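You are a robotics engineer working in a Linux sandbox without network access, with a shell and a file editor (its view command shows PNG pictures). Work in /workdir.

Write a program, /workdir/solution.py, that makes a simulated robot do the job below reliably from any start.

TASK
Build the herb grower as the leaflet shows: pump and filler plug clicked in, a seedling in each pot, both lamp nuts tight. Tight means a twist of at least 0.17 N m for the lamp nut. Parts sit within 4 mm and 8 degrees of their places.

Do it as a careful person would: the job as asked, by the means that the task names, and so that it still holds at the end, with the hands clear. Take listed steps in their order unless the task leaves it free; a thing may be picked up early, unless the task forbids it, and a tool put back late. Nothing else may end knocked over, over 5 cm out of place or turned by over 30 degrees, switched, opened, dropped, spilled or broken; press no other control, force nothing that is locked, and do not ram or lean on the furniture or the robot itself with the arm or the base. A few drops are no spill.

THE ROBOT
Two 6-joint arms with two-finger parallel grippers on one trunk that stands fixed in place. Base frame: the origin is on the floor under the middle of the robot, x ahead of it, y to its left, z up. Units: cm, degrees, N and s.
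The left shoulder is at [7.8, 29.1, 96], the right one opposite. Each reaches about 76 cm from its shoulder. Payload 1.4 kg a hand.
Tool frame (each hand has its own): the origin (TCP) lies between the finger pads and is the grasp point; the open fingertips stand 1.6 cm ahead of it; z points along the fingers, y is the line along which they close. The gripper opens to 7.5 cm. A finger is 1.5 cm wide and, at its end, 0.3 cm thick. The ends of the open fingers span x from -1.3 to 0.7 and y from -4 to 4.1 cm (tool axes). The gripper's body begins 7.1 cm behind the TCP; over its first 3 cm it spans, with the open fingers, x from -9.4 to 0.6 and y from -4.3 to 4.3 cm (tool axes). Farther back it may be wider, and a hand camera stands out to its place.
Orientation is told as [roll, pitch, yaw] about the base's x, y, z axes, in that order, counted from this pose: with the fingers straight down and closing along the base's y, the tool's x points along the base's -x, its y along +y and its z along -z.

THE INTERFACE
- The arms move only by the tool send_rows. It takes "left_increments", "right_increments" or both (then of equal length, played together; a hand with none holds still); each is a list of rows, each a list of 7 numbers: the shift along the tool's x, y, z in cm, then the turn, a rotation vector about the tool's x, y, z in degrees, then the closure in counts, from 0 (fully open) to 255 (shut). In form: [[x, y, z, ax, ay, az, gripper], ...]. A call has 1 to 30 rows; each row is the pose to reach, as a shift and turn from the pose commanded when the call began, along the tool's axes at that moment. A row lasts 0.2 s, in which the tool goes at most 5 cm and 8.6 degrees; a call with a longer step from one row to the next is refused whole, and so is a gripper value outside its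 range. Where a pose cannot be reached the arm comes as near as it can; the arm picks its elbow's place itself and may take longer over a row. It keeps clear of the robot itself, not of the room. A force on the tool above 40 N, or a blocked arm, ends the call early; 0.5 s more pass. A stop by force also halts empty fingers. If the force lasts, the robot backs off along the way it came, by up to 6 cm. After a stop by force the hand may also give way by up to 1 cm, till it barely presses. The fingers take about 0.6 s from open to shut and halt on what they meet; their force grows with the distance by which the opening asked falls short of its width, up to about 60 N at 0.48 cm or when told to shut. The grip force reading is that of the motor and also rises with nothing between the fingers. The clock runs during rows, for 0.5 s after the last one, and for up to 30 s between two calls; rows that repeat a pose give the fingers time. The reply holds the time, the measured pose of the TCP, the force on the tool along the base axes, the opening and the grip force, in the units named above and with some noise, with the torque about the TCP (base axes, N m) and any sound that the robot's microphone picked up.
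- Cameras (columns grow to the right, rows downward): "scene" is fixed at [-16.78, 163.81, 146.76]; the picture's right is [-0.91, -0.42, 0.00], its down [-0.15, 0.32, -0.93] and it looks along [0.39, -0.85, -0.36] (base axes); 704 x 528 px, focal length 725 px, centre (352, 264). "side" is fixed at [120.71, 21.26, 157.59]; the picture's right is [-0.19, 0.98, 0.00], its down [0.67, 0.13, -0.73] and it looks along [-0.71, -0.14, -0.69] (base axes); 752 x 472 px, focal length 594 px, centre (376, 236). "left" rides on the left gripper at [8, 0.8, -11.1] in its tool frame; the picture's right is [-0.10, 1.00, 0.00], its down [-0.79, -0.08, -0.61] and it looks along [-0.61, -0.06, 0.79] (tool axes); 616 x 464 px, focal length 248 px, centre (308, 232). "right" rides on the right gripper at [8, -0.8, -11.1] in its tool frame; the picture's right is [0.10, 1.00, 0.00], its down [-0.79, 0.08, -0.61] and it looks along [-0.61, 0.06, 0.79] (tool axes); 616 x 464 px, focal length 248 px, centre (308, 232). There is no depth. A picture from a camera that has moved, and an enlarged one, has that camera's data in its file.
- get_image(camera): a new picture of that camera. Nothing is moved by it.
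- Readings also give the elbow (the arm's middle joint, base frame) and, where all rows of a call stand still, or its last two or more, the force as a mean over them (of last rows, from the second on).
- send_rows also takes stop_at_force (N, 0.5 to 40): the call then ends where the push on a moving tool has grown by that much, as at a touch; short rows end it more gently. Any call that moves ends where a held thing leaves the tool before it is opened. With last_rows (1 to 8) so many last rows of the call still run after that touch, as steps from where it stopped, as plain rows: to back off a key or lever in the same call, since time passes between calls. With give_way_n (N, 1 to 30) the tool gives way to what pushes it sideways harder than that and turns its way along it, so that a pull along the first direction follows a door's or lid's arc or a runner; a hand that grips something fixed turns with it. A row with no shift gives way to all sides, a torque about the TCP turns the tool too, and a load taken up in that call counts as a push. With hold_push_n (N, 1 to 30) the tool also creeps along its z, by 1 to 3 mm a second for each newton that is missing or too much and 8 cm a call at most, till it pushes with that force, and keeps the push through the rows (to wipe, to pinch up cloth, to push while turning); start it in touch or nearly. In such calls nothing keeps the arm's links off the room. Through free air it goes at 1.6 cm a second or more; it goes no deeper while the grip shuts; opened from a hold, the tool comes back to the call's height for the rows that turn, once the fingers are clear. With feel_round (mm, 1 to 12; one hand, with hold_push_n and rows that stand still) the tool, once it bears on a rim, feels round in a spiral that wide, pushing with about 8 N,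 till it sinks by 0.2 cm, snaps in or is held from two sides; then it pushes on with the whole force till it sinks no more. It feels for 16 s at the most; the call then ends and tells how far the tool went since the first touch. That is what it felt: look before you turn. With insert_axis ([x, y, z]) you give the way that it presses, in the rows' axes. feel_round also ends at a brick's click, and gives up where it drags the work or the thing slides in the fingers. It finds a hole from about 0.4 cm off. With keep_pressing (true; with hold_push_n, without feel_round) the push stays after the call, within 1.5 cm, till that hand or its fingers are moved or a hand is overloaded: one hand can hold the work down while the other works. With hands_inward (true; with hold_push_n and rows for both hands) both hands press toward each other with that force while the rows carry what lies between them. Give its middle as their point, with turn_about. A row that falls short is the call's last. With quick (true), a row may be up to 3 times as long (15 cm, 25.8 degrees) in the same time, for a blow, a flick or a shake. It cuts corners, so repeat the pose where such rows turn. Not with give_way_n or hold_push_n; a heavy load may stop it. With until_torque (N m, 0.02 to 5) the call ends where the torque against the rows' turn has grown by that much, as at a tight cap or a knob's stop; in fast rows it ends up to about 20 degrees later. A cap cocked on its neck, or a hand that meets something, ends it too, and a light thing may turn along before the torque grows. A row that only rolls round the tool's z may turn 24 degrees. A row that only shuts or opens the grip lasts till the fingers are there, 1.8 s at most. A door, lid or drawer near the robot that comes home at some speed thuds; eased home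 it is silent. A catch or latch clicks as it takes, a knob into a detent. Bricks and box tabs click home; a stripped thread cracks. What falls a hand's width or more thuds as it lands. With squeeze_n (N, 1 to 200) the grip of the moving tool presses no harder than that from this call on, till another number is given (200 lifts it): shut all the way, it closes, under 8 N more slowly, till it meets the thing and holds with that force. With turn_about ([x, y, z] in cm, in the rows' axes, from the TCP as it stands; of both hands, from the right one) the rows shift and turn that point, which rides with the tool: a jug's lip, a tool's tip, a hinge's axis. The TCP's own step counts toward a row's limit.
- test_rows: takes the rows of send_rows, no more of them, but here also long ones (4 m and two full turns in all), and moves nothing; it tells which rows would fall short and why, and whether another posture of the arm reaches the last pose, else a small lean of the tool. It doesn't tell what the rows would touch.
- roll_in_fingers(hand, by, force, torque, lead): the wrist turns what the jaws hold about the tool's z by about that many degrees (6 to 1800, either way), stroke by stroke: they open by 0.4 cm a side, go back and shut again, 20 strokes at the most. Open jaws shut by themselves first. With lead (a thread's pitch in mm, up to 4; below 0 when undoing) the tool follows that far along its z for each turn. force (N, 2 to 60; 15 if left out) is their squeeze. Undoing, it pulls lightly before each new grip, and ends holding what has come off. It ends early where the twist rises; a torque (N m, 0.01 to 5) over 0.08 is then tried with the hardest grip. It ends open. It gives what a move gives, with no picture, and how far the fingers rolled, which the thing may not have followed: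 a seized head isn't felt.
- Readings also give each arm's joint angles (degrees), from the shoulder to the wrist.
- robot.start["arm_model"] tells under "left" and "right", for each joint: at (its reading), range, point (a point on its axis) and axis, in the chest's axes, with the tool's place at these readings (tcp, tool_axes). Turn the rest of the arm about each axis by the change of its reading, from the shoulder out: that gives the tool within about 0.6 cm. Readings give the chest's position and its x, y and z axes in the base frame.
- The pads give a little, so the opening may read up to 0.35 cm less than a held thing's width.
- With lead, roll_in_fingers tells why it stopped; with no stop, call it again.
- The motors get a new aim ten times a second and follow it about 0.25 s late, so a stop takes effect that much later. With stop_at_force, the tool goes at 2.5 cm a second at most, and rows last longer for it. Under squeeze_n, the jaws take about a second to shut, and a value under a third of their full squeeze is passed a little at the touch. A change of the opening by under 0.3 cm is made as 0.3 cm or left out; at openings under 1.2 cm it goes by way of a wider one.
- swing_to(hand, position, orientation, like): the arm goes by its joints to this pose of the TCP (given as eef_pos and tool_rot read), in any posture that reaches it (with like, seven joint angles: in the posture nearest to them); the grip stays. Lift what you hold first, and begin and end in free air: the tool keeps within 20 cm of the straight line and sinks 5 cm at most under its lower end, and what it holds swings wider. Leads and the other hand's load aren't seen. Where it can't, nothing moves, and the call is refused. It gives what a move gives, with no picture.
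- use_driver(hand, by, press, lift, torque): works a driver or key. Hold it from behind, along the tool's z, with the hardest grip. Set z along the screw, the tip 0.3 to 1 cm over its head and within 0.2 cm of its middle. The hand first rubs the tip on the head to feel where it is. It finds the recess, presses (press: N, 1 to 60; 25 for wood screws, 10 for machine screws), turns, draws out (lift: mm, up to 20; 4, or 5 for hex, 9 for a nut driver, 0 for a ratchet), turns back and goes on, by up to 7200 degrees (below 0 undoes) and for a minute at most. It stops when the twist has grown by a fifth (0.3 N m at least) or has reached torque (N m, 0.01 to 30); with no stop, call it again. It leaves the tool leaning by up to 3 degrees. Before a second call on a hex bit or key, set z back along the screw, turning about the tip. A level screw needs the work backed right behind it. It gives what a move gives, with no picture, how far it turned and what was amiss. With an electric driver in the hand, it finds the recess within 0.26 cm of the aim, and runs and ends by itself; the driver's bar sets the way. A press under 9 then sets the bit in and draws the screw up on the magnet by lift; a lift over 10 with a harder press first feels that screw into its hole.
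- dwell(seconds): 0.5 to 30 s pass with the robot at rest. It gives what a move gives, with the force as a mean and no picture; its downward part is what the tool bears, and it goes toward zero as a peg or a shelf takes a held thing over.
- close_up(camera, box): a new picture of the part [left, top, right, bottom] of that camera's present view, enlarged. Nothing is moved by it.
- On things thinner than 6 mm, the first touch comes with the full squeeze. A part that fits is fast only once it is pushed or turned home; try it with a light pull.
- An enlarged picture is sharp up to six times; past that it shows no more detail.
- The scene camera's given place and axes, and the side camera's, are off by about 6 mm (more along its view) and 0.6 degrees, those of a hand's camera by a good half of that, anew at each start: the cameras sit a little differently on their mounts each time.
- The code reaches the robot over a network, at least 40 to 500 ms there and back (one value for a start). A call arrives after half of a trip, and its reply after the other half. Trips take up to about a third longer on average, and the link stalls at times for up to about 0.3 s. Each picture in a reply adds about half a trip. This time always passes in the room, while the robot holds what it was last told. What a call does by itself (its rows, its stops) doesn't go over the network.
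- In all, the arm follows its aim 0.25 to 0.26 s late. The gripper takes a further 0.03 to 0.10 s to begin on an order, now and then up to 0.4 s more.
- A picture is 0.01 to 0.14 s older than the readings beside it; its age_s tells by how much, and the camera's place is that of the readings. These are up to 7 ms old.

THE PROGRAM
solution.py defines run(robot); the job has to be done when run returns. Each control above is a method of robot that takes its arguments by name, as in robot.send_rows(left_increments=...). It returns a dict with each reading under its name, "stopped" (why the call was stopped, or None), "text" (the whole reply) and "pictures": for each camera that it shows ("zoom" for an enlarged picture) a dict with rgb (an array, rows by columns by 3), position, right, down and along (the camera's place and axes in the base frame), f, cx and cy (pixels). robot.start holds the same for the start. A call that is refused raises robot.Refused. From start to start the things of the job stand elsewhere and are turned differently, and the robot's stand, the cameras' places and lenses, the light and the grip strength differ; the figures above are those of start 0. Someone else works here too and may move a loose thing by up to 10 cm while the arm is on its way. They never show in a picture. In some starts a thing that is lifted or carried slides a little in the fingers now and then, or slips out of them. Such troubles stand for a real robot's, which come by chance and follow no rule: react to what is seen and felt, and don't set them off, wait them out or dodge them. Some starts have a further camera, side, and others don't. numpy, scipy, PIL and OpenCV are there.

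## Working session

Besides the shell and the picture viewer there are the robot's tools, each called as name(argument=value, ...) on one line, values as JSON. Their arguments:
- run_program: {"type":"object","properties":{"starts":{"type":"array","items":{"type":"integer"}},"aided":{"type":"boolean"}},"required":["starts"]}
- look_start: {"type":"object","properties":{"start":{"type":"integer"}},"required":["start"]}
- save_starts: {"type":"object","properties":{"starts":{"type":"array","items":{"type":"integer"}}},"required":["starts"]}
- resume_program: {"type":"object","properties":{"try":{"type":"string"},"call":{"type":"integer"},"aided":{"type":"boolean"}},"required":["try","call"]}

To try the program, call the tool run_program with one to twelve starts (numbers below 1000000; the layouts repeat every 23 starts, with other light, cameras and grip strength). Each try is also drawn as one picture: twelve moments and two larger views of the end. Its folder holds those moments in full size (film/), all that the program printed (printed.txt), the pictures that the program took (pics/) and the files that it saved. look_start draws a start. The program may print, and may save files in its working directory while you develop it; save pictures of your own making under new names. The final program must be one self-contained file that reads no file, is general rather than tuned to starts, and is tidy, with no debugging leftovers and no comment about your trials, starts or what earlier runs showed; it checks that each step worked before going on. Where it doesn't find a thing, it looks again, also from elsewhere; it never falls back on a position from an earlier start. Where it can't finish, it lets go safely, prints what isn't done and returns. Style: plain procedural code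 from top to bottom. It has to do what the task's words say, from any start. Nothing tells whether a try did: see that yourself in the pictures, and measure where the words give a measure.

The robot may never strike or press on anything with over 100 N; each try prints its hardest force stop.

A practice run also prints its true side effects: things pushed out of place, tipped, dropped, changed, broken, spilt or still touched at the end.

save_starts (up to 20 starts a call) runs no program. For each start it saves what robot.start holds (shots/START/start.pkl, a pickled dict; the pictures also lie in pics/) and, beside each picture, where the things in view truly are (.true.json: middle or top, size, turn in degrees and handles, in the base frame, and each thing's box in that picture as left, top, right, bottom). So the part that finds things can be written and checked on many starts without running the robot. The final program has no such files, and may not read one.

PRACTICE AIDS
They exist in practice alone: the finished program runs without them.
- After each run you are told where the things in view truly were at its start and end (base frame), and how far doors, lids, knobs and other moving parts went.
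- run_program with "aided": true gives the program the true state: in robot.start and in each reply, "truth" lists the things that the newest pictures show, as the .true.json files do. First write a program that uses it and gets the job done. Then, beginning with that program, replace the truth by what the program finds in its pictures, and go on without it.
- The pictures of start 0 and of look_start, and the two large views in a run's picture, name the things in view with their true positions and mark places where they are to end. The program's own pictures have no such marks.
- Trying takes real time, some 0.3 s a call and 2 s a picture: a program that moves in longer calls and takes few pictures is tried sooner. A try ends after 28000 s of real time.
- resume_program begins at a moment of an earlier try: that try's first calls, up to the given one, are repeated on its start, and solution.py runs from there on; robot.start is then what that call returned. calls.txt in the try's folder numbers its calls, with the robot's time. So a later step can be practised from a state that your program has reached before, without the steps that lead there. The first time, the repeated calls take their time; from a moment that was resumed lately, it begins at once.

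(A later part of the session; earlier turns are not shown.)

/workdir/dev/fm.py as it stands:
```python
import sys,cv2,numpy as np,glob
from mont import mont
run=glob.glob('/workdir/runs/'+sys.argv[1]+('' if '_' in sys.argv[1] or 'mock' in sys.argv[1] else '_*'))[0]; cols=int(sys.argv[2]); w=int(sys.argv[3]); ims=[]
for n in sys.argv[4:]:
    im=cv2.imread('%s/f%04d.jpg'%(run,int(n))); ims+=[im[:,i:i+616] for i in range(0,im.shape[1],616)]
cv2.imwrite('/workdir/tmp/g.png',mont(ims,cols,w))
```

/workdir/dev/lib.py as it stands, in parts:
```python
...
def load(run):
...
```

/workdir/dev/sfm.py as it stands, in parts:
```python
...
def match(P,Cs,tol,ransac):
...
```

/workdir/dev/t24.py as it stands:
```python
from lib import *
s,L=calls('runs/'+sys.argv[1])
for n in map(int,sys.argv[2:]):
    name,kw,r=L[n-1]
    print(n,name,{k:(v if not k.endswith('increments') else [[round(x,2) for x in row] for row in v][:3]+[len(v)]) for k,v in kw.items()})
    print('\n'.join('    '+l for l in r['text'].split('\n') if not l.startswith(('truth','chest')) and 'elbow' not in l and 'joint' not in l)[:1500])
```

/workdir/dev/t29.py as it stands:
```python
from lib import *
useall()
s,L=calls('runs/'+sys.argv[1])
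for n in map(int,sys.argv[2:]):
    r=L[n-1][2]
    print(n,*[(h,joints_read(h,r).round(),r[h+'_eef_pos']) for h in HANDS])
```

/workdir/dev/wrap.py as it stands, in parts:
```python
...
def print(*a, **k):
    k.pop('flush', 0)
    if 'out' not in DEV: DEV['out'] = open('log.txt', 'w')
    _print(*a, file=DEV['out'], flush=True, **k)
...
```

```bash
cd /workdir && awk -F'[][ ]' '$2>=700' runs/050_start41/log.txt | cut -c1-200 | grep -v -E "home" | head -130
```

```text
Trouble: the bar doesn't sit on its seat
[700 1310s]   refit nut n345 m0.91 w0.91 err [  0.08 -30.53   0.44] tilt 0.9/0 | tank n0 m0.00 w0.00 err [-0.   -0.22  0.02] tilt 0.2/0 |
[700 1310s] seat nut [-0.05  0.01 -0.12] [ 0.67  0.47 -0.02]
[700 1310s] arc right 455 325 [ 0.77  0.   -0.64]
[704 1316s]   refit nut n291 m0.97 w0.99 err [  0.06 -30.52   0.46] tilt 0.3/0 |
[704 1316s] nut height [-0.08  0.04  0.55] centre [52.06 -2.82 94.26]
[707 1324s] turned 130 [ 0.02 -0.19 -0.12 -0.56  0.13 -0.39] [-3.  -4.   0.5] [-0.03 -0.02  0.07] 2.43
[709 1331s] turned 260 [ 0.07 -0.13  0.06 -0.68 -0.02 -0.38] [-3.8 -4.8  0.1] [ 0.03 -0.03  0.02] 2.35
[711 1337s] turned 390 [-0.03 -0.07 -0.07 -0.58  0.   -0.41] [-3.7 -3.3  0.6] [-0.02 -0.01  0.06] 2.41
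[713 1342s] turned 520 [ 0.2  -0.85  0.22 -2.8   3.82  7.67] [-0.6 -2.4  3.3] [ 0.03 -0.11  0.  ] 2.48
[715 1349s] turned 650 [ 0.2  -0.72  0.09 -2.37  4.14  7.89] [-2.6 -3.4  3.6] [-0.08  0.03 -0.03] 2.4
[716 1350s]    fingers 3.77 0.1 [-0.18 -0.92  2.01]
[718 1350s]   refit nut n257 m0.92 w0.86 err [  0.06 -30.5    0.19] tilt 0.3/0 |
[718 1350s] nut height [-0.03  0.01  0.33] centre [52.06 -2.8  94.08]
[721 1358s] turned 780 [ 0.2  -0.61 -0.15 -2.33  4.22  7.9 ] [-2.5 -4.6  3.3] [ 0.02 -0.01  0.01] 2.47
[723 1365s] turned 910 [ 0.14 -0.52 -0.29 -2.78  4.12  8.06] [-0.9 -2.4  3.5] [-0.18  0.09  0.09] 2.4
[725 1373s] turned 1040 [ 0.21 -0.51  0.61 -1.63  3.55  8.03] [-1.5 -3.2  0.5] [ 0.07 -0.12  0.01] 2.47
[727 1380s] turned 1170 [ 0.21 -0.49 -0.43 -2.46  4.33  8.12] [3.1 3.1 5.5] [-0.16  0.11  0.11] 2.38
[729 1387s] turned 1300 [ 0.11 -0.49 -0.45 -2.79  4.25  8.  ] [3.  1.4 2.8] [-0.11  0.06  0.05] 2.45
[730 1388s]    fingers 3.74 0.2 [-1.13 -2.06  1.56]
[732 1388s]   refit nut n255 m0.81 w0.81 err [  0.11 -30.5   -0.02] tilt 0.2/0 |
[732 1388s] nut height [-0.01  0.03  0.13] centre [52.11 -2.8  93.9 ]
[735 1397s] turned 1430 [-0.04 -0.41 -0.5  -2.7   4.51  8.08] [2.9 2.6 5.2] [-0.15  0.11  0.06] 2.36
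[737 1403s] turned 1560 [ 0.17 -0.52 -0.44 -2.54  4.5   8.25] [-1.4 -2.8  3.2] [-0.16  0.14  0.06] 2.45
[739 1410s] turned 1690 [-0.04 -0.46 -0.52 -2.84  4.59  8.23] [-2.  -2.8  2.4] [-0.15  0.04  0.08] 2.36
[741 1417s] turned 1820 [ 0.02 -0.27 -0.04 -2.28  4.26  8.62] [-1.8 -3.2  2.8] [-0.15 -0.04  0.03] 2.43
[743 1424s] turned 1950 [ 0.17 -0.47 -0.05 -2.15  4.17  8.4 ] [-1.  -2.6  3.7] [-0.24  0.05  0.06] 2.36
[744 1425s]    fingers 3.77 0.1 [-0.59 -2.16  1.56]
[746 1425s]   refit nut n232 m0.94 w0.85 err [  0.12 -30.48  -0.17] tilt 0.2/0 |
[746 1425s] nut height [ 0.02  0.04 -0.  ] centre [52.12 -2.78 93.72]
[749 1434s] turned 2080 [-0.13 -0.35 -0.73 -2.96  4.87  8.42] [2.3 1.7 4.5] [-0.16  0.08  0.07] 2.43
[751 1440s] turned 2210 [-0.2  -0.4  -0.5  -3.29  4.65  8.6 ] [2.5 1.  5.5] [-0.15  0.09  0.11] 2.36
[753 1444s]    fingers 2.3 59.1 [1.68 0.96 1.61]
[754 1445s]    fingers 2.3 59.4 [0.84 0.42 1.68]
[755 1446s]   twist 0.0 [ 0.1  -0.07 -0.02] [-2.2 -1.   0.9] [-0.32 -0.87  0.4  -2.99  3.14  8.37]
[756 1447s]   twist 2.5 [-0.08 -0.06  0.04] [0.  0.3 3.1] [-0.39 -0.8   0.36 -3.01  3.09  8.01]
[757 1448s]   twist 5.0 [-0.08 -0.1   0.12] [-0.8 -1.6  2. ] [-0.42 -0.81  0.38 -2.9   3.2   7.88]
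[758 1449s]   twist 7.5 [-0.09 -0.19  0.02] [0.7 0.7 1. ] [-0.43 -0.76  0.35 -2.9   3.35  7.98]
[759 1450s]   twist 10.0 [-0.11 -0.19  0.11] [-0.1  0.3  0.4] [-0.44 -0.68  0.37 -2.7   3.42  7.83]
[760 1450s]   twist 12.5 [-0.07 -0.27  0.06] [-0.2 -0.1  0.7] [-0.42 -0.65  0.37 -2.52  3.59  7.87]
[761 1451s]   twist 15.0 [ 0.06 -0.25  0.09] [-2.5 -2.7  0.7] [-0.42 -0.68  0.4  -2.25  3.58  7.51]
[762 1452s]   twist 17.5 [-0.2  -0.27  0.09] [0.  0.2 0.2] [-0.48 -0.6   0.37 -2.31  3.53  7.46]
[763 1453s]   twist 20.0 [-0.22 -0.19  0.06] [-0.7 -0.8  1.7] [-0.5  -0.57  0.38 -2.11  3.64  7.61]
[764 1454s]   twist 22.5 [-0.31 -0.25  0.05] [3.1 2.7 1.2] [-0.6  -0.42  0.35 -1.98  3.71  7.79]
[766 1461s] turned 2340 [-0.29  0.44  0.28 -1.29  3.89  9.2 ] [-1.9 -6.3 -0.7] [ 0.   -0.02  0.01] 2.19
[768 1464s]    fingers 2.35 59.0 [1.56 0.61 1.1 ]
[769 1465s]    fingers 2.35 59.4 [-0.2   0.31  0.71]
[770 1466s]   twist 0.0 [-0.04 -0.05  0.01] [2.  0.9 1.7] [-0.31 -0.95  0.32 -3.31  3.24  8.34]
[771 1467s]   twist 2.5 [0.   0.04 0.2 ] [ 0.5 -0.8  3. ] [-0.35 -0.9   0.31 -3.13  3.26  6.97]
[772 1468s]   twist 5.0 [-0.14 -0.01  0.14] [3.7 2.3 2.5] [-0.5  -0.7   0.26 -2.88  3.48  7.06]
[773 1469s]   twist 7.5 [-0.1  -0.09  0.24] [ 2.1 -0.1  1.8] [-0.44 -0.85  0.3  -2.5   3.63  6.85]
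[774 1470s]   twist 10.0 [-0.14 -0.07  0.15] [2.1 0.6 1.9] [-0.47 -0.82  0.29 -2.77  3.6   7.29]
[775 1471s]   twist 12.5 [-0.14 -0.1   0.1 ] [2.9 0.8 1.6] [-0.5  -0.77  0.28 -2.86  3.61  7.36]
[776 1472s]   twist 15.0 [-0.1  -0.06  0.14] [1.2 0.1 0.5] [-0.48 -0.76  0.26 -2.85  3.82  7.14]
[777 1473s]   twist 17.5 [-0.24 -0.08  0.09] [3.8 2.  1.5] [-0.61 -0.69  0.25 -2.78  3.65  7.4 ]
[778 1474s]   twist 20.0 [-0.12 -0.19  0.19] [ 0.7 -0.3  0.3] [-0.59 -0.67  0.27 -2.58  3.89  7.74]
[779 1474s]   twist 22.5 [-0.28 -0.13  0.06] [2.1 1.  1. ] [-0.62 -0.61  0.32 -2.53  3.94  7.44]
[780 1475s]   twist 25.0 [-0.27 -0.15  0.13] [1.8 1.4 1.3] [-0.67 -0.57  0.31 -2.36  3.87  7.84]
[783 1483s] TROUBLE stopped in row 10 (right hand): the held thing left the tool; the commanded pose is now the measured one
Trouble: stopped in row 10 (right hand): the held thing left the tool; the commanded pose is now the measured one
[783 1483s] kept STEP
[785 1483s]   refit tank n271 m0.72 w0.62 err [-0.15 -0.07 -0.1 ] tilt 0.2/0 |
[785 1483s] WATCH tank 271 0.72 0.62 | deck 304 0.96 0.86 | plug 44 0.98 0.73 | nut 54 0.91 0.80 | nut 79 0.94 0.95 | pot 44 0.98 0.72 | pot 51 0.96 0.69 | pot 52 0.89 0.69 | pot 42 0.95 0.74 | pump 0
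[785 1483s] arc right 455 325 [ 0.77  0.   -0.64]
[789 1490s]   refit nut n288 m0.95 w0.95 err [ -0.17 -30.47  -0.14] tilt 0.3/0 |
[789 1490s] nut height [-0.04  0.05 -0.03] centre [51.93 -2.77 93.49]
[792 1498s] turned 130 [ 0.25 -0.22  0.17 -0.19 -0.65 -0.64] [-3.8 -4.5  1.4] [0.03 0.01 0.03] 2.38
[794 1506s] turned 260 [-0.11  0.    0.24 -0.41  0.03 -0.16] [-3.4 -6.  -0.8] [-0.01  0.    0.06] 2.38
[796 1512s] turned 390 [ 0.1  -0.11  0.27 -0.28 -0.33 -0.56] [-3.4 -5.3 -0.1] [-0.02 -0.01  0.06] 2.38
[798 1519s] turned 520 [ 0.22 -0.23  0.14 -0.58 -0.31 -0.25] [-3.8 -4.2  0.7] [ 0.03  0.   -0.01] 2.36
[800 1525s] turned 650 [ 0.15 -0.15  0.04 -0.61 -0.45 -0.36] [-5.2 -5.4 -0.1] [-0.01  0.01  0.01] 2.36
[801 1527s]    fingers 3.76 0.1 [1.42 1.45 0.64]
[803 1527s]   refit nut n293 m0.96 w0.95 err [ -0.17 -30.43  -0.08] tilt 0.2/0 |
[803 1527s] nut height [-0.01  0.06  0.  ] centre [51.93 -2.73 93.59]
[806 1535s] turned 780 [ 0.14 -0.09 -0.01 -0.55 -0.37 -0.28] [-4.1 -5.3 -0.9] [ 0.   -0.04 -0.05] 2.36
[808 1542s] turned 910 [ 0.12 -0.15 -0.09 -0.39  0.04 -0.26] [2.1 2.1 0.6] [0.01 0.01 0.03] 2.36
[810 1549s] turned 1040 [ 0.02 -0.02  0.05 -0.16 -0.17 -0.47] [-1.7 -1.4  0.6] [-0.01 -0.07  0.04] 2.36
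[812 1555s] turned 1170 [ 0.1  -0.08  0.06 -0.64 -0.18 -0.51] [1.  0.3 0.5] [0.03 0.06 0.01] 2.36
[814 1562s] turned 1300 [ 0.09 -0.11  0.07 -0.53 -0.24 -0.26] [-1.5 -1.5  0.7] [0.06 0.02 0.03] 2.36
[815 1564s]    fingers 3.76 0.1 [-0.99 -1.02  0.26]
[817 1564s]   refit nut n287 m0.97 w0.96 err [ -0.06 -30.48  -0.12] tilt 0.2/0 |
[817 1564s] nut height [-0.03  0.05  0.  ] centre [51.94 -2.78 93.62]
[820 1572s] turned 1430 [ 0.15 -0.1   0.2  -0.58 -0.52 -0.69] [-3.6 -5.1 -0.1] [ 0.04 -0.02  0.1 ] 2.38
[822 1579s] turned 1560 [ 0.24 -0.27  0.06 -0.43 -0.22 -0.69] [2.8 2.  0.7] [0.03 0.01 0.08] 2.38
[824 1586s] turned 1690 [ 0.04 -0.1   0.11 -0.79 -0.57 -0.23] [2.6 3.3 0.2] [-0.02  0.02  0.04] 2.38
[826 1593s] turned 1820 [ 0.   -0.04  0.06 -0.39  0.15 -0.25] [-4.1 -5.9 -0.4] [ 0.03 -0.05  0.02] 2.4
[828 1600s] turned 1950 [ 0.09 -0.07  0.08 -0.72 -0.38 -0.42] [2.5 2.  1.2] [ 0.04 -0.04 -0.02] 2.4
[829 1602s]    fingers 3.79 0.0 [-1.64 -2.22 -0.52]
[831 1602s]   refit nut n292 m0.94 w0.92 err [ -0.18 -30.45  -0.12] tilt 0.2/0 |
[831 1602s] nut height [-0.01  0.05 -0.01] centre [51.92 -2.75 93.58]
[834 1610s] turned 2080 [ 0.08 -0.1   0.11 -0.5  -0.31 -0.58] [-2.4 -3.8  0. ] [ 0.04 -0.02  0.06] 2.4
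[836 1617s] turned 2210 [ 0.2  -0.15  0.06 -0.52 -0.13 -0.55] [-4.5 -3.5 -1.4] [-0.02  0.01  0.03] 2.4
[838 1620s]    fingers 2.36 59.6 [-1.09 -0.57 -0.22]
[839 1621s]    fingers 2.36 58.9 [-0.05 -0.46 -0.07]
[840 1622s]   twist 0.0 [-0.1   0.19 -0.03] [1.  0.7 4.5] [ 0.04  0.01 -0.06 -0.19  0.13  0.05]
[841 1623s]   twist 2.5 [0.03 0.06 0.19] [-0.3 -1.7  3.6] [ 0.03 -0.07 -0.1   0.04  0.15 -1.39]
[842 1624s]   twist 5.0 [-0.05  0.01  0.14] [3.9 1.  1.7] [ 0.   -0.02 -0.13  0.05  0.36 -1.54]
[843 1625s]   twist 7.5 [0.   0.01 0.2 ] [ 1.3 -1.6 -0.2] [-0.09 -0.12 -0.16 -0.    0.36 -0.93]
[844 1626s]   twist 10.0 [0.03 0.1  0.25] [ 1.1 -1.   2.9] [-0.13 -0.13 -0.09  0.06  0.36 -1.28]
[845 1627s]   twist 12.5 [-0.08  0.    0.26] [1.2 0.5 2.2] [-0.2  -0.06 -0.11  0.14  0.39 -1.66]
[846 1628s]   twist 15.0 [0.02 0.09 0.45] [ 0.8 -0.3  2.4] [-0.08 -0.11 -0.13  0.32  0.37 -2.36]
[847 1629s]   twist 17.5 [0.03 0.26 0.64] [ 3.6 -1.7  3.3] [-0.01 -0.15 -0.14  0.35  0.6  -2.97]
[848 1630s]    fingers 3.77 0.1 [-0.97 -1.51  0.58]
[849 1631s] kept STEP
[851 1631s]   refit tank n356 m0.75 w0.68 err [-0.14 -0.19 -0.05] tilt 0.2/0 |
[851 1631s] WATCH tank 356 0.75 0.68 | deck 568 0.97 0.94 | plug 97 0.98 0.96 | nut 92 0.95 0.97 | nut 134 0.83 0.92 | pot 108 0.92 0.96 | pot 85 0.92 0.85 | pot 81 0.87 0.89 | pot 97 0.93 0.95 | pump
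[853 1640s] END 0
FINAL plug [ 0.1 -0.1  8.7] 0 | pot [ 5.3 -0.1  5.3] 0 | pot [10.8  0.   5.3] 0 | pot [-5.   0.   5.3] 0 | pot [-10.5   0.    5.3] 0 | tank [0. 0. 3.] 0 | bar [ 0.1  0.  18.2] 0 | nut [-15.2   0.1  19
```

```bash
cd /workdir && ls runs/050_start39 | grep -E "f06[4-9]" | tr '\n' ' '; cat dev/show.sh; dev/show.sh 050_start39 3 500 644 653 662 672 675
```

```text
f0640.jpg f0644.jpg f0653.jpg f0657.jpg f0660.jpg f0662.jpg f0664.jpg f0667.jpg f0672.jpg f0675.jpg f0684.jpg f0690.jpg #!/bin/bash
# usage: show.sh RUN cols width [n...]
cd /workdir; r=$1; c=$2; w=$3; shift 3; rm -f tmp/g.png
[ $# = 0 ] && set -- $(ls runs/$r | grep '^f[0-9]' | sed 's/f0*//;s/.jpg//')
python dev/fm.py $r $c $w "$@"
```

```bash
cd /workdir && python dev/t24.py 050_start41 711 712 713 714 | cut -c1-900; cat src/arms.py
```

```text
711 send_rows {'right_increments': [[0.0, 0.0, 0.0, 0.0, 0.0, 0.0, 211], [1.61, 0.46, 0.63, -1.03, 2.24, 1.88, 211], [1.34, 1.46, 0.75, 10.89, 2.78, 12.95, 211], 10], 'quick': True, 'squeeze_n': 9}
    time: 1337.2
    left_eef_pos: [29.54, 31.49, 110.0]
    left_tool_rot: [-46.7, -17.2, 31.1]
    left_ft_force: [1.3, -0.3, -0.9]
    left_moment: [0.04, 0.01, 0.01]
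    left_grip_width: 3.77
    left_grip_force: 0.0
    right_eef_pos: [50.93, -1.23, 96.69]
    right_tool_rot: [5.2, -50.4, -37.4]
    right_ft_force: [-3.7, -3.3, 0.6]
    right_moment: [-0.02, -0.01, 0.06]
    right_grip_width: 2.41
    right_grip_force: 12.8
712 send_rows {'right_increments': [[0.0, 0.0, 0.0, 0.0, 0.0, 0.0, 127], [-1.54, 0.27, -0.66, -0.9, -2.22, 1.84, 127], [-1.99, -0.03, -0.69, -13.03, -3.0, -8.65, 127], 10], 'quick': True, 'squeeze_n': 200}
    time: 1339.2
    left_eef_pos: [29.54, 31.49, 110.0]
    left_tool_rot: [-46.7, -17.2, 31.1]
    left_ft_force: [0.2, -0.4, -0.4]
    left_moment: [0.04, 0.02, 0.01]
    left_grip_width: 3.77
    left_grip_force: 0.0
    right_eef_pos: [50.9, -1.26, 96.74]
    right_tool_rot: [4.9, -50.5, -37.2]
    right_ft_force: [0.2, 0.5, 0.0]
    right_moment: [0.06, -0.03, -0.01]
    right_grip_width: 3.72
    right_grip_force: 0.1
    right hand out of reach, approached as far as the arm can: row 1 (row 1: the arm can't take that pose from this posture; short by 0.0 cm and 3.0 degrees)
713 send_rows {'right_increments': [[0.0, 0.0, 0.0, 0.0, 0.0, 0.0, 211], [0.51, 0.15, 0.2, -0.31, 0.71, 0.59, 211], [0.18, 0.89, 0.26, 11.8, 1.17, 11.26, 211], 10], 'quick': True, 'squeeze_n': 9}
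    time: 1342.1
    left_eef_pos: [29.54, 31.49, 110.0]
    left_tool_rot: [-46.7, -17.2, 31.1]
    left_ft_force: [0.0, -0.7, -0.1]
    left_moment: [0.02, 0.02, 0.0]
    left_grip_width: 3.77
    left_grip_force: 0.2
    right_eef_pos: [51.82, -0.51, 96.6]
    right_tool_rot: [12.7, -51.2, -51.3]
    right_ft_force: [-0.6, -2.4, 3.3]
    right_moment: [0.03, -0.11, 0.0]
    right_grip_width: 2.48
    right_grip_force: 12.3
714 send_rows {'right_increments': [[0.0, 0.0, 0.0, 0.0, 0.0, 0.0, 127], [-0.64, 0.01, -0.07, -0.19, -0.7, 0.73, 127], [-0.96, -0.19, -0.22, -12.57, -1.34, -9.71, 127], 10], 'quick': True, 'squeeze_n': 200}
    time: 1345.0
    left_eef_pos: [29.54, 31.49, 110.0]
    left_tool_rot: [-46.7, -17.2, 31.1]
    left_ft_force: [0.2, -1.3, -0.9]
    left_moment: [0.04, 0.0, 0.0]
    left_grip_width: 3.77
    left_grip_force: 0.0
    right_eef_pos: [52.24, -2.41, 96.2]
    right_tool_rot: [-13.0, -54.1, 97.9]
    right_ft_force: [-4.6, -1.3, 0.2]
    right_moment: [-0.02, 0.03, -0.06]
    right_grip_width: 3.79
    right_grip_force: 0.0


# ---------------------------------------------------------------- where an arm truly is

JOB = {}
ARMS = {}

# An arm's faults: joint zeros, sag per N m, backlash, the slack of joint 5, the trim and the camera's seat.
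# The trim is a shift and turn of the whole arm, made by the joints, that takes out most of what the zeros do to the tool.
ZEROS, SAG, LASH, SLACK, TRIM, SEAT = (slice(a, b) for a, b in ((0, 6), (6, 12), (12, 18), (18, 19), (19, 25), (25, 31)))
USUAL_FAULTS = np.r_[[0] * 6, 0, 0.044, 0.04, 0.34, 0.33, 0.3, -0.1, [-0.045] * 5, 0.15, 0.08, 0, -0.18, 0, -0.72, [0] * 7]
FAULT_DOUBT = np.r_[1, 0.7, 0.7, [3.5] * 3, [0.008] * 3, [0.08] * 3, [0.03] * 6, 0.05, [0.12] * 3, [0.15] * 3, [0.3] * 6]
TRIM_PER_ZERO = np.array([[0, 0, 0.46, 0.41, 0, 0], [0, 0, 0, 0, -0.142, 0.079], [0, 0, 0.18, -0.081, 0, 0],
                          [0, 0, 0, 0, 0, 0], [0, -0.88, -0.33, 0, 0, 0], [-1, 0, 0, 0, -0.246, 0]])
MOST_TRIM = 8.6


class Trouble(Exception):
    """A step that didn't go as it should."""


def begin(robot):
    JOB.clear()
    JOB.update(robot=robot, scene=[dict(kind="trunk", shape=TRUNK, T=pose())], lenses={}, lost={}, clicked=False)
    for camera, picture in robot.start["pictures"].items():
        JOB["lenses"][camera] = dict(lens_of(picture), T=camera_read(picture), gain=np.ones(3, np.float32))
    for hand in HANDS:
        read = pose_read(hand, robot.start)
        ARMS[hand] = dict(command=read, aim=read, lead=np.zeros(6), way=np.zeros(6), counts=0, load=None, faults=USUAL_FAULTS.copy(),
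                          mount=inv(read) @ camera_read(robot.start["pictures"][hand]))
    note(robot.start)
    begin_step()


def begin_step():
    """Start the count of failed attempts and of each hand's tries anew, and ask the usual room for the fingers."""
    JOB.update(attempt=0, tries=dict.fromkeys(HANDS, 0), grace=0.4)


def lens_of(picture):
    return dict(f=picture["f"], centre=np.array([picture["cx"], picture["cy"]]) - 0.5, size=np.array(picture["rgb"].shape[1::-1]))


def camera_read(picture):
    axes = np.array([picture["right"], picture["down"], picture["along"]]).T
    return pose(picture["position"], Rotation.from_matrix(axes).as_matrix())


def joint_errors(hand, q, way):
    """How far the joints are from their readings, and how that changes with each of the arm's faults."""
    T, places, axes = chain(hand, q)
    centres = np.array([places[1], (places[1] + places[2]) / 2, (places[2] + places[3]) / 2,
                        places[4] + 5 * axes[4], places[4], apply(T, [-4.2, 0, -9])])
    borne = np.triu(np.tile([0, 1.5, 1.0, 0.45, 0.4, 0.7], (6, 1))) * 0.0981
    levers = borne @ centres - borne.sum(1)[:, None] * places
    torques = axes[:, 1] * levers[:, 0] - axes[:, 0] * levers[:, 1]
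    trimming = np.linalg.inv(np.c_[np.radians(np.cross(axes, ARM_BASE[hand] - places)), axes].T)
    trim = trimming @ ARMS[hand]["faults"][TRIM]
    worst = np.abs(trim).argmax()
    effects = np.c_[np.eye(6), np.diag(torques), np.diag(way), np.eye(6)[4] * np.tanh(torques / 0.1),
                    trimming * MOST_TRIM / max(MOST_TRIM, abs(trim[worst])), np.zeros((6, 6))]
    errors = effects @ ARMS[hand]["faults"]
    if abs(trim[worst]) > MOST_TRIM:
        effects[:, TRIM] -= np.outer(trim / trim[worst], effects[worst, TRIM])
    return errors, effects


def readings_for(hand, true, way=np.zeros(6)):
    q = true
    for _ in range(4):
        q = np.maximum(true - joint_errors(hand, q, way)[0], JOINT_LOW - 1)
    return q


def seat_of(hand):
    seat = ARMS[hand]["faults"][SEAT]
    return pose(seat[:3], turn(seat[3:]))


def note(reply):
    """Take a reply's readings, and work out where the arms and their loads truly are."""
    JOB["reply"] = reply
    JOB["clicked"] |= any(line.startswith("heard") and ("snap" in line or "click" in line) for line in reply["text"].split("\n"))
    for hand, arm in ARMS.items():
        q = joints_read(hand, reply)
        true = q + joint_errors(hand, q, arm["way"])[0]
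        arm.update(q=q, true=true, read=pose_read(hand, reply), width=reply[hand + "_grip_width"],
                   force=np.array(reply.get(hand + "_mean force", reply[hand + "_ft_force"])),
                   moment=np.array(reply[hand + "_moment"]))
        arm["mend"] = chain(hand, true)[0] @ inv(chain(hand, q)[0])
        arm["T"] = arm["mend"] @ arm["read"]
        if arm["load"]:
            arm["load"]["T"] = arm["T"] @ arm["grasp"]


def ask(control, **arguments):
    reply = getattr(JOB["robot"], control)(**arguments)
    note(reply)
    return reply


def reach(hand, T, margin=3.0):
    """True joint angles for a true tool pose, or None where they or their readings would be out of range."""
    q = joints_for(hand, T)
    least = leeway(q).min()
    if margin < least < margin + MOST_TRIM:
        least = leeway(q - joint_errors(hand, q, np.zeros(6))[0]).min()
    return q if least > margin else None


def robot_bodies(hand):
    return arm_bodies(hand, ARMS[hand]["true"], ARMS[hand]["width"])


# ---------------------------------------------------------------- moving an arm

def counts_for(width):
    return int(np.clip(round((7.5 - width) * 34.3), 0, 255))


def commands_for(hand, path):
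    """The poses to command for a path of true joint angles."""
    arm = ARMS[hand]
    commands = []
    for before, q in zip([arm["true"]] + path, path):
        arm["way"] = np.clip(arm["way"] + (q - before) / 0.4, -1, 1)
        commands.append(chain(hand, readings_for(hand, q, arm["way"]))[0])
    arm["aim"] = chain(hand, path[-1])[0]
    return commands


def in_steps(start, poses, length=4.8, degrees=8.4):
    """The poses, with more between them wherever a step would be longer than allowed."""
    steps = []
    for A, B in zip([start] + poses, poses):
        count = max(1, math.ceil(max(np.divide(gap(A, B), (length, degrees)))))
        steps += [between(A, B, (i + 1) / count) for i in range(count)]
    return steps


def send(commands, **options):
    """Play commanded poses for one hand or both."""
    most = 25 if options.get("quick") else 8.4
    commands = {hand: in_steps(ARMS[hand]["command"], poses, 4.8, most) for hand, poses in commands.items()}
    count = max(map(len, commands.values()))
    for first in range(0, count, 30):
        rows = {}
        for hand, poses in commands.items():
            arm = ARMS[hand]
            batch = [poses[min(i, len(poses) - 1)] for i in range(first, min(first + 30, count))]
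            steps = [inv(arm["command"]) @ T for T in batch]
            rows[hand + "_increments"] = [[*D[:3, 3].tolist(), *turn_of(D).tolist(), arm["counts"]] for D in steps]
            arm["command"] = batch[-1]
        stopped = ask("send_rows", **rows, **options)["stopped"]
        if stopped:
            for hand in commands:
                anchor(hand)
            raise Trouble(stopped)


def anchor(hand):
    """Command an arm to stand where it is, so that its commanded pose is known again."""
    arm, reply = ARMS[hand], JOB["reply"]
    arm.update(command=arm["read"], aim=arm["T"], lead=np.zeros(6))
    with contextlib.suppress(JOB["robot"].Refused):
        ask("swing_to", hand=hand, position=reply[hand + "_eef_pos"], orientation=reply[hand + "_tool_rot"],
            like=reply[hand + "_joint angles"])


def follow(hand, path, **options):
    send({hand: commands_for(hand, path)}, **options)


def by_joints(hand, a, b, length=3.5, degrees=7.0):
    """A path that turns all joints evenly from one set of angles to another."""
    poses = [chain(hand, a + (b - a) * s)[0] for s in np.linspace(0, 1, 5)]
    count = max(1, math.ceil(4 * np.max([np.divide(gap(A, B), (length, degrees)) for A, B in zip(poses, poses[1:])])))
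    return [a + (b - a) * (i + 1) / count for i in range(count)]
```

View /workdir/tmp/g.png

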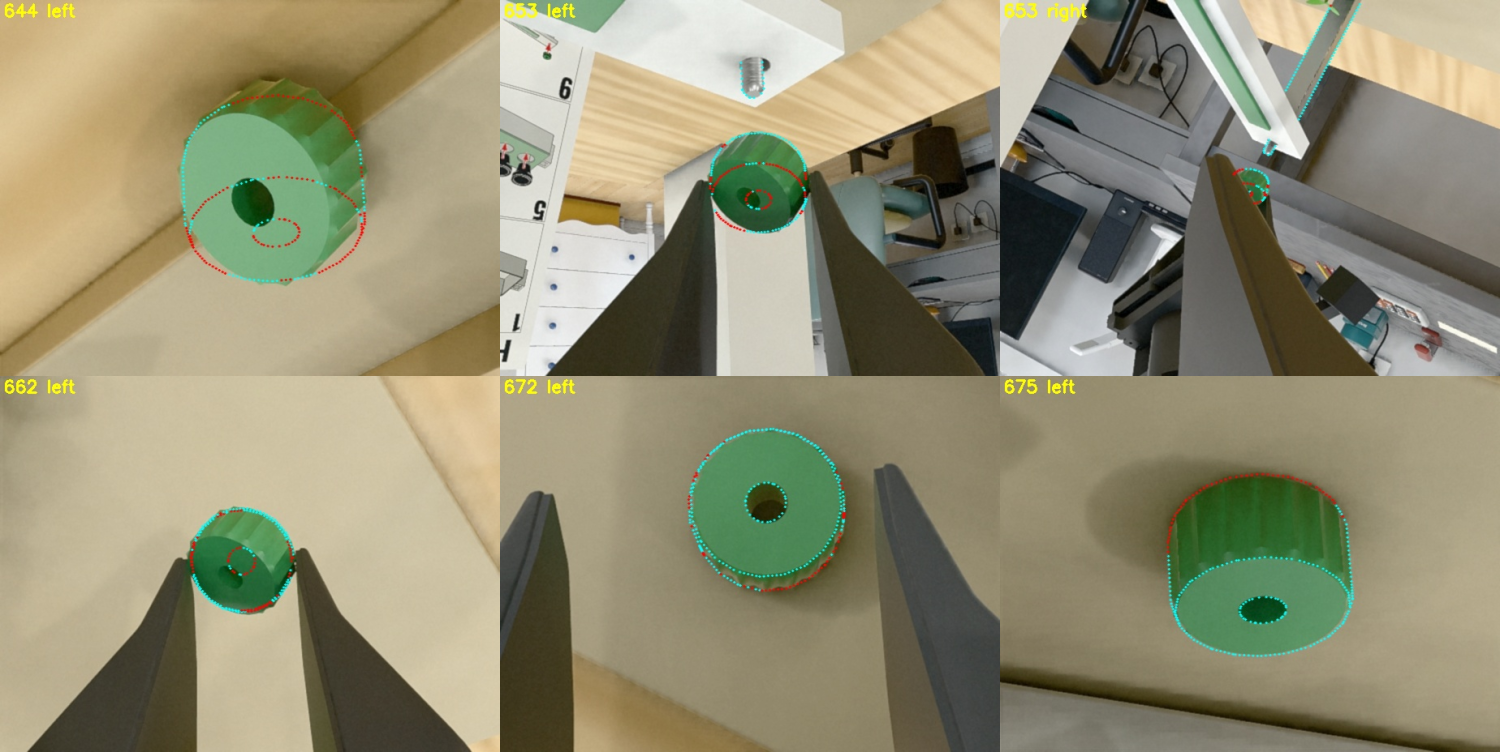

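```bash
cd /workdir && cat dev/t24.py; cat > dev/t35.py <<'E'
import sys,glob,pickle,re,collections
for pat in sys.argv[1:]:
  for d in sorted(glob.glob('/workdir/runs/%s_*'%pat)):
    try: f=open(d+'/calls.pkl','rb')
    except: continue
    calls=[]
    try:
        c=pickle.load(f)
        calls=c if isinstance(c,list) else [c]
        while True: calls.append(pickle.load(f))
    except EOFError: pass
    for i,c in enumerate(calls):
        r=[x for x in c if isinstance(x,dict) and 'text' in x]
        if not r: continue
        r=r[0]
        for l in r['text'].split('\n'):
            if not re.match(r'(time|left_|right_|chest|heard|$)',l) and 'picture' not in l:
                print(d[-12:],i,c[0],r.get('stopped') is not None,l[:200])
E
python dev/t35.py 050 049 048 | awk '{k=$5" "$6" "$7" "$8" "$9; n[k]++; if(n[k]<12)print}' | head -80
```

```text
from lib import *
s,L=calls('runs/'+sys.argv[1])
for n in map(int,sys.argv[2:]):
    name,kw,r=L[n-1]
    print(n,name,{k:(v if not k.endswith('increments') else [[round(x,2) for x in row] for row in v][:3]+[len(v)]) for k,v in kw.items()})
    print('\n'.join('    '+l for l in r['text'].split('\n') if not l.startswith(('truth','chest')) and 'elbow' not in l and 'joint' not in l)[:1500])
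/050_start22 1 send_rows False left joints allow a turn about the tool's z of: [170.0, -70.0]
/050_start22 1 send_rows False right joints allow a turn about the tool's z of: [70.0, -170.0]
/050_start22 2 get_image False taken
/050_start22 3 get_image False taken
/050_start22 4 send_rows False left joints allow a turn about the tool's z of: [190.0, -50.0]
/050_start22 4 send_rows False right joints allow a turn about the tool's z of: [50.0, -190.0]
/050_start22 5 get_image False taken
/050_start22 6 get_image False taken
/050_start22 7 send_rows False left joints allow a turn about the tool's z of: [180.0, -60.0]
/050_start22 7 send_rows False right joints allow a turn about the tool's z of: [60.0, -180.0]
/050_start22 8 get_image False taken
/050_start22 9 get_image False taken
/050_start22 10 send_rows False left joints allow a turn about the tool's z of: [220.0, -20.0]
/050_start22 10 send_rows False right joints allow a turn about the tool's z of: [20.0, -220.0]
/050_start22 11 get_image False taken
/050_start22 12 get_image False taken
/050_start22 13 send_rows False left joints allow a turn about the tool's z of: [230.0, -10.0]
/050_start22 13 send_rows False right joints allow a turn about the tool's z of: [10.0, -230.0]
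/050_start22 14 get_image False taken
/050_start22 15 get_image False taken
/050_start22 16 send_rows False left joints allow a turn about the tool's z of: [130.0, -110.0]
/050_start22 16 send_rows False right joints allow a turn about the tool's z of: [110.0, -130.0]
/050_start22 17 get_image False taken
/050_start22 19 send_rows False left joints allow a turn about the tool's z of: [140.0, -100.0]
/050_start22 19 send_rows False right joints allow a turn about the tool's z of: [100.0, -140.0]
/050_start22 22 send_rows False left joints allow a turn about the tool's z of: [90.0, -150.0]
/050_start22 22 send_rows False right joints allow a turn about the tool's z of: [150.0, -90.0]
/050_start22 25 send_rows False left joints allow a turn about the tool's z of: [20.0, -210.0]
/050_start22 25 send_rows False right joints allow a turn about the tool's z of: [210.0, -20.0]
/050_start22 28 send_rows False left joints allow a turn about the tool's z of: [50.0, -190.0]
/050_start22 28 send_rows False right joints allow a turn about the tool's z of: [190.0, -50.0]
/050_start22 31 send_rows False left joints allow a turn about the tool's z of: [20.0, -220.0]
/050_start22 31 send_rows False right joints allow a turn about the tool's z of: [220.0, -20.0]
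/050_start22 78 close_up False 2.81 times; it has an f, cx and cy of its own
/050_start22 79 close_up False 3.36 times; it has an f, cx and cy of its own
/050_start22 82 close_up False 4.59 times; it has an f, cx and cy of its own
/050_start22 89 close_up False 2.15 times; it has an f, cx and cy of its own
/050_start22 95 close_up False 4.67 times; it has an f, cx and cy of its own
/050_start22 98 close_up False 3.87 times; it has an f, cx and cy of its own
/050_start22 106 close_up False 2.56 times; it has an f, cx and cy of its own
/050_start22 112 close_up False 5.98 times; it has an f, cx and cy of its own
/050_start22 115 close_up False 4.78 times; it has an f, cx and cy of its own
/050_start22 123 close_up False 2.29 times; it has an f, cx and cy of its own
/050_start22 124 close_up False 6.03 times; it has an f, cx and cy of its own
/050_start22 128 close_up False 3.40 times; it has an f, cx and cy of its own
/050_start22 129 close_up False 6.03 times; it has an f, cx and cy of its own
/050_start22 138 close_up False 4.30 times; it has an f, cx and cy of its own
/050_start22 139 close_up False 6.03 times; it has an f, cx and cy of its own
/050_start22 140 close_up False 1.28 times; it has an f, cx and cy of its own
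/050_start22 141 close_up False 3.36 times; it has an f, cx and cy of its own
/050_start22 144 close_up False 1.09 times; it has an f, cx and cy of its own
/050_start22 154 close_up False 1.00 times; it has an f, cx and cy of its own
/050_start22 155 close_up False 2.67 times; it has an f, cx and cy of its own
/050_start22 158 close_up False 1.00 times; it has an f, cx and cy of its own
/050_start22 159 close_up False 4.64 times; it has an f, cx and cy of its own
/050_start22 172 close_up False 1.05 times; it has an f, cx and cy of its own
/050_start22 173 close_up False 4.69 times; it has an f, cx and cy of its own
/050_start22 174 close_up False 1.02 times; it has an f, cx and cy of its own
/050_start22 175 close_up False 3.33 times; it has an f, cx and cy of its own
/050_start22 178 close_up False 5.98 times; it has an f, cx and cy of its own
/050_start22 185 close_up False 1.73 times; it has an f, cx and cy of its own
/050_start22 186 close_up False 3.33 times; it has an f, cx and cy of its own
/050_start22 197 close_up False 5.73 times; it has an f, cx and cy of its own
/050_start22 206 close_up False 2.97 times; it has an f, cx and cy of its own
/050_start22 207 close_up False 5.98 times; it has an f, cx and cy of its own
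/050_start22 211 close_up False 2.99 times; it has an f, cx and cy of its own
/050_start22 212 close_up False 5.98 times; it has an f, cx and cy of its own
/050_start22 222 close_up False 4.37 times; it has an f, cx and cy of its own
/050_start22 223 close_up False 6.03 times; it has an f, cx and cy of its own
/050_start22 224 close_up False 1.29 times; it has an f, cx and cy of its own
/050_start22 225 close_up False 3.33 times; it has an f, cx and cy of its own
/050_start22 228 close_up False 3.97 times; it has an f, cx and cy of its own
/050_start22 236 close_up False 2.35 times; it has an f, cx and cy of its own
/050_start22 237 close_up False 5.95 times; it has an f, cx and cy of its own
/050_start22 244 close_up False 3.36 times; it has an f, cx and cy of its own
/050_start22 245 close_up False 5.95 times; it has an f, cx and cy of its own
/050_start22 246 close_up False 1.38 times; it has an f, cx and cy of its own
/050_start22 247 close_up False 3.33 times; it has an f, cx and cy of its own
/050_start22 250 close_up False 4.22 times; it has an f, cx and cy of its own
/050_start22 260 close_up False 2.34 times; it has an f, cx and cy of its ownTraceback (most recent call last):
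  File "/workdir/dev/t35.py", line 18, in <module>
    print(d[-12:],i,c[0],r.get('stopped') is not None,l[:200])
    ~~~~~^^^^^^^^^^^^^^^^^^^^^^^^^^^^^^^^^^^^^^^^^^^^^^^^^^^^^
BrokenPipeError: [Errno 32] Broken pipe
```

```bash
cd /workdir && python dev/t35.py 050 049 048 047 046 045 044 043 042 041 040 | grep -v -E "joints allow|False taken|times; it has|held thing left" | cut -c1-250 | head -70
```

```text
/050_start41 712 send_rows False right hand out of reach, approached as far as the arm can: row 1 (row 1: the arm can't take that pose from this posture; short by 0.0 cm and 3.0 degrees)
/050_start41 713 send_rows False right hand out of reach, approached as far as the arm can: row 3 (row 3: joint 4 at its end (1 is at the shoulder); short by 0.5 cm and 7.0 degrees)
/048_start18 623 send_rows False left hand out of reach, approached as far as the arm can: row 9 (row 9: the arm can't take that pose from this posture; short by 1.5 cm and 2.0 degrees)
/048_start18 624 send_rows False left hand out of reach, approached as far as the arm can: row 19 (row 19: the arm would meet the robot's body; short by 0.8 cm and 0.0 degrees)
/048_start19 702 send_rows False right hand out of reach, approached as far as the arm can: row 1 (row 1: the arm can't take that pose from this posture; short by 0.0 cm and 3.0 degrees)
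/048_start19 703 send_rows False right hand out of reach, approached as far as the arm can: row 4 (row 4: joint 4 at its end (1 is at the shoulder); short by 0.7 cm and 19.0 degrees)
```

```bash
cd /workdir && python dev/t29.py 050_start41 707 709 711 712 713 714; python dev/t29.py 048_start19 699 701 702 703 704; python dev/t29.py 048_start18 621 622 623 624 625;  python dev/t24.py 048_start18 622 623 624 | cut -c1-400 | grep -E "send_rows|left"; awk -F'[][ ]' '$2>=612 && $2<=630' runs/048_start18/log.txt | cut -c1-200; cat src/kin.py | sed -n 1,140p
```

```text
707 ('left', array([ 34., -13.,  99.,  80., -48.,  -5.]), [29.54, 31.49, 110.0]) ('right', array([ 43.,  50.,  43.,  68., -48., -70.]), [50.88, -1.11, 96.82])
709 ('left', array([ 34., -13.,  99.,  80., -48.,  -5.]), [29.54, 31.5, 110.0]) ('right', array([ 43.,  50.,  44.,  68., -48., -70.]), [50.83, -1.16, 96.59])
711 ('left', array([ 34., -13.,  99.,  80., -48.,  -5.]), [29.54, 31.49, 110.0]) ('right', array([ 43.,  50.,  44.,  68., -48., -70.]), [50.93, -1.23, 96.69])
712 ('left', array([ 34., -13.,  99.,  80., -48.,  -5.]), [29.54, 31.49, 110.0]) ('right', array([ 43.,  50.,  43.,  68., -48., -69.]), [50.9, -1.26, 96.74])
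713 ('left', array([ 34., -13.,  99.,  80., -48.,  -5.]), [29.54, 31.49, 110.0]) ('right', array([ 44.,  62.,  20.,  83., -51., -82.]), [51.82, -0.51, 96.6])
714 ('left', array([ 34., -13.,  99.,  80., -48.,  -5.]), [29.54, 31.49, 110.0]) ('right', array([21., 36., 72., 37., 46., 55.]), [52.24, -2.41, 96.2])
699 ('left', array([ 37., -14.,  99.,  81., -50.,  22.]), [30.01, 30.77, 112.54]) ('right', array([ 38.,  43.,  55.,  65., -47., -72.]), [51.4, -6.89, 96.14])
701 ('left', array([ 37., -14.,  99.,  81., -50.,  22.]), [30.01, 30.77, 112.54]) ('right', array([ 38.,  43.,  57.,  64., -47., -72.]), [51.32, -6.8, 96.25])
702 ('left', array([ 37., -14.,  99.,  81., -50.,  22.]), [30.01, 30.77, 112.54]) ('right', array([ 38.,  43.,  56.,  64., -48., -72.]), [51.36, -6.89, 96.27])
703 ('left', array([ 37., -14.,  99.,  81., -50.,  22.]), [30.01, 30.77, 112.54]) ('right', array([ 38.,  57.,  32.,  86., -50., -94.]), [51.98, -6.52, 95.56])
704 ('left', array([ 37., -14.,  99.,  81., -50.,  22.]), [30.01, 30.77, 112.54]) ('right', array([15., 30., 85., 30., 47., 51.]), [51.98, -7.73, 95.76])
622 send_rows {'right_increments': [[1.11, -1.07, -3.78, 1.97, 0.55, -0.02, 99], [2.28, -1.69, -7.12, 3.39, 1.3, 0.17, 99], [3.41, -2.01, -10.42, 4.82, 2.02, 0.37, 99], 20]}
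    left_eef_pos: [29.57, 31.34, 110.17]
    left_tool_rot: [-46.5, -17.6, 30.9]
    left_ft_force: [0.3, -0.1, -0.1]
    left_moment: [0.03, -0.01, -0.03]
    left_grip_width: 2.11
    left_grip_force: 0.0
623 send_rows {'left_increments': [[-0.12, -2.05, -0.92, 1.69, -4.61, 4.57, 182], [0.08, -4.22, -2.05, 3.88, -8.82, 8.76, 182], [0.59, -6.43, -3.25, 6.19, -12.74, 13.1, 182], 20]}
    left_eef_pos: [18.51, 19.06, 126.06]
    left_tool_rot: [-71.4, -67.0, 36.1]
    left_ft_force: [1.0, -0.3, 3.0]
    left_moment: [0.05, 0.02, -0.03]
    left_grip_width: 2.11
    left_grip_force: 0.0
    left hand out of reach, approached as far as the arm can: row 9 (row 9: the arm can't take that pose from this posture; short by 1.5 cm and 2.0 degrees)
624 send_rows {'left_increments': [[0.06, 0.45, 2.5, -1.31, 1.5, -0.67, 125], [0.48, 0.54, 5.17, -2.41, 3.18, -0.98, 125], [1.07, 0.61, 7.85, -3.7, 4.69, -1.21, 125], 21]}
    left_eef_pos: [31.57, -17.81, 88.94]
    left_tool_rot: [1.2, -66.1, -16.5]
    left_ft_force: [-0.9, 2.2, 0.1]
    left_moment: [0.05, 0.05, -0.06]
    left_grip_width: 3.81
    left_grip_force: 0.1
    left hand out of reach, approached as far as the arm can: row 19 (row 19: the arm would meet the robot's body; short by 0.8 cm and 0.0 degrees)
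[613 999s]  peck [ 0. -0.] touch [-0.07 -0.01 -0.72] landed [-0.01 -0.12 -2.09] [-5.8 -2.8 -1. ]
[614 1001s] down [-0.12 -0.03  0.31 -0.16  0.36 -0.17] [-2.1 -1.1 -0.8]
[616 1003s]    fingers 4.62 0.0 [-0.2  -0.23  0.11]
[619 1005s]   refit bar n1238 m0.97 w0.85 err [ 0.04 -0.04 -0.1 ] tilt 0.3/0 | tank n0 m0.00 w0.00 err [-0.03  0.02 -0.02] tilt 0.1/0 |
[619 1005s] seat bar [-0.08 -0.05 -0.01] [-0.41 -0.02 -0.17]
[619 1005s] kept STEP
[621 1005s]   refit tank n244 m0.58 w0.31 err [-0.02 -0.01 -0.03] tilt 0.1/0 |
[621 1005s] WATCH tank 244 0.58 0.31 | deck 353 0.96 0.95 | plug 43 0.95 0.72 | pot 46 0.96 0.72 | pot 49 0.96 0.69 | pot 41 0.98 0.73 | pump 0 0.00 0.00 | seedling 19 0.90 0.67 | seedling 22 0.96 0.7
[621 1005s] take nut left 23.85 [ 37.05 -20.16  74.46] tilt 0 tool [ 0.74 -0.21 -0.64] rest False
[624 1021s] resync (10.115995850496963, 17.769457350620943)
[626 1022s]   refit nut n146 m0.99 w0.84 err [ 0.1  -0.07 -0.14] tilt 0.3/0 |
[627 1025s]    home [ 0.05  0.11 -0.16  0.06  0.4   0.17] [ 1.1 -4.   0.1]
[628 1027s]    home [ 0.16 -0.07 -0.2   0.04  0.05 -0.2 ] [-1.7  3.4  0.8]
[629 1028s]    home [-0.   -0.   -0.05  0.11  0.14 -0.13] [-0.5  2.6  0. ]
[630 1029s]    fingers 2.37 59.1 [-0.04 -0.19  0.74]
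import contextlib
import itertools
import math
import cv2
import numpy as np
from scipy import ndimage, sparse
from scipy.linalg import block_diag
from scipy.sparse.csgraph import connected_components
from scipy.spatial import ConvexHull, KDTree
from scipy.spatial.transform import Rotation

# ---------------------------------------------------------------- poses

UP = np.array([0.0, 0.0, 1.0])


def unit(v):
    v = np.asarray(v, float)
    return v / (np.linalg.norm(v, axis=-1, keepdims=True) + 1e-12)


def turn(vector):
    """Rotation matrix of a rotation vector in degrees."""
    return cv2.Rodrigues(np.radians(np.asarray(vector, float)))[0]


def turn_of(R):
    """Rotation vector, in degrees, of a rotation matrix."""
    return Rotation.from_matrix(R[:3, :3]).as_rotvec(degrees=True)


def pose(p=(0, 0, 0), R=None):
    T = np.eye(4)
    T[:3, 3] = p
    if R is not None:
        T[:3, :3] = R
    return T


def inv(T):
    return pose(-T[:3, :3].T @ T[:3, 3], T[:3, :3].T)


def apply(T, points):
    return np.asarray(points, float) @ T[:3, :3].T + T[:3, 3]


def shifted(T, by):
    return pose(T[:3, 3] + np.asarray(by, float), T[:3, :3])


def about(point, vector):
    """The motion that turns by a rotation vector about a point."""
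    R = turn(vector)
    return pose(point - R @ point, R)


def between(A, B, s):
    return pose(A[:3, 3] * (1 - s) + B[:3, 3] * s, A[:3, :3] @ turn(s * turn_of(A[:3, :3].T @ B[:3, :3])))


def gap(A, B):
    """Distance and angle from one pose to another."""
    cosine = (np.sum(A[:3, :3] * B[:3, :3]) - 1) / 2
    return float(np.linalg.norm(A[:3, 3] - B[:3, 3])), math.degrees(math.acos(max(-1.0, min(1.0, cosine))))


def angle(a, b):
    return math.degrees(math.acos(max(-1.0, min(1.0, float(unit(a) @ unit(b))))))


# ---------------------------------------------------------------- the arms

HANDS = ("left", "right")
SIDE = {"left": 1.0, "right": -1.0}
ARM_BASE = {"left": np.array([6.0, 30.0, 96.0]), "right": np.array([6.0, -30.0, 96.0])}
SHOULDER_OUT, UPPER_ARM, FOREARM, ELBOW_ZERO, WRIST, HAND, CRANK = 2.0, 26.4, 25.224, 13.76, 7.4, 16.63, 4.4
JOINT_LOW = np.array([-140.0, -88.0, 18.0, -88.0, -88.0, -118.0])
JOINT_HIGH = np.array([140.0, 118.0, 175.0, 88.0, 88.0, 118.0])
FINGERS_DOWN = np.diag([-1.0, 1.0, -1.0])


def tool_turn(heading, tilt=0.0, lean=0.0):
    """Fingers down, then leant about the heading, tilted toward it, with the camera on the side away from it."""
    return turn([0, 0, heading]) @ turn([lean, 0, 0]) @ turn([0, -tilt, 0]) @ FINGERS_DOWN


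def joints_read(hand, reply):
    q = reply[hand + "_joint angles"]
    s = SIDE[hand]
    return np.array([-s * q[0], q[1], q[3], q[4], s * (q[5] - 90), s * q[6]])


def pose_read(hand, reply):
    R = Rotation.from_euler("xyz", reply[hand + "_tool_rot"], degrees=True).as_matrix() @ FINGERS_DOWN
    return pose(reply[hand + "_eef_pos"], R)


def chain(hand, q):
    """The tool's pose, and a point on each joint's axis with that axis."""
    a = np.radians(q)
    out = np.array([math.cos(a[0]), math.sin(a[0]), 0.0])
    across = np.array([-out[1], out[0], 0.0])
    slopes = (a[1], a[1] + a[2] - math.radians(ELBOW_ZERO), a[1] + a[2] + a[3])
    upper, fore, link = [out * math.sin(s) + UP * math.cos(s) for s in slopes]
    shoulder = ARM_BASE[hand] + SHOULDER_OUT * out
    elbow = shoulder + UPPER_ARM * upper
    wrist = elbow + FOREARM * fore
    knuckle = wrist + WRIST * link
    ahead = -out * math.cos(slopes[2]) + UP * math.sin(slopes[2])
    z = link * math.cos(a[4]) + across * math.sin(a[4])
    side = across * math.cos(a[4]) - link * math.sin(a[4])
    x = -ahead * math.cos(a[5]) - side * math.sin(a[5])
    y = side * math.cos(a[5]) - ahead * math.sin(a[5])
    T = pose(knuckle + HAND * z + CRANK * x, np.array([x, y, z]).T)
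    return T, np.array([ARM_BASE[hand], shoulder, elbow, wrist, knuckle, knuckle]), np.array([UP, across, across, across, ahead, -z])


def joints_for(hand, T):
    """Joint angles that give a tool pose, or each of many. They are not numbers where it is out of reach."""
    x, z = T[..., :3, 0].T, T[..., :3, 2].T
    k = (T[..., :3, 3] - ARM_BASE[hand]).T - HAND * z - CRANK * x
    azimuth = np.arctan2(k[1], k[0])
    c, s = np.cos(azimuth), np.sin(azimuth)
    slope = np.arctan2(z[0] * c + z[1] * s, z[2]) % (2 * math.pi)
    swing = np.arcsin((z[1] * c - z[0] * s) * 0.999999)
    r, h = np.hypot(k[0], k[1]) - SHOULDER_OUT - WRIST * np.sin(slope), k[2] - WRIST * np.cos(slope)
    cosine = (r * r + h * h - UPPER_ARM ** 2 - FOREARM ** 2) / (2 * UPPER_ARM * FOREARM)
    bend = np.arccos(np.where(np.abs(cosine) < 1, cosine, np.nan))
    lift = np.arctan2(r, h) - np.arctan2(FOREARM * np.sin(bend), UPPER_ARM + FOREARM * np.cos(bend))
    x_out, x_across = x[0] * c + x[1] * s, x[1] * c - x[0] * s
    x_ahead = -x_out * np.cos(slope) + x[2] * np.sin(slope)
    x_side = x_across * np.cos(swing) - (x_out * np.sin(slope) + x[2] * np.cos(slope)) * np.sin(swing)
    elbow = bend + math.radians(ELBOW_ZERO)
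    return np.degrees([azimuth, lift, elbow, slope - lift - elbow, swing, np.arctan2(-x_side, -x_ahead)]).T


def leeway(q):
    """How far each joint is from the nearer end of its range."""
    return np.nan_to_num(np.minimum(q - JOINT_LOW, JOINT_HIGH - q), nan=-99)Traceback (most recent call last):
  File "/workdir/dev/t29.py", line 6, in <module>
    print(n,*[(h,joints_read(h,r).round(),r[h+'_eef_pos']) for h in HANDS])
                 ~~~~~~~~~~~^^^^^
  File "src/kin.py", line 89, in joints_read
    q = reply[hand + "_joint angles"]
        ~~~~~^^^^^^^^^^^^^^^^^^^^^^^^
KeyError: 'left_joint angles'
```

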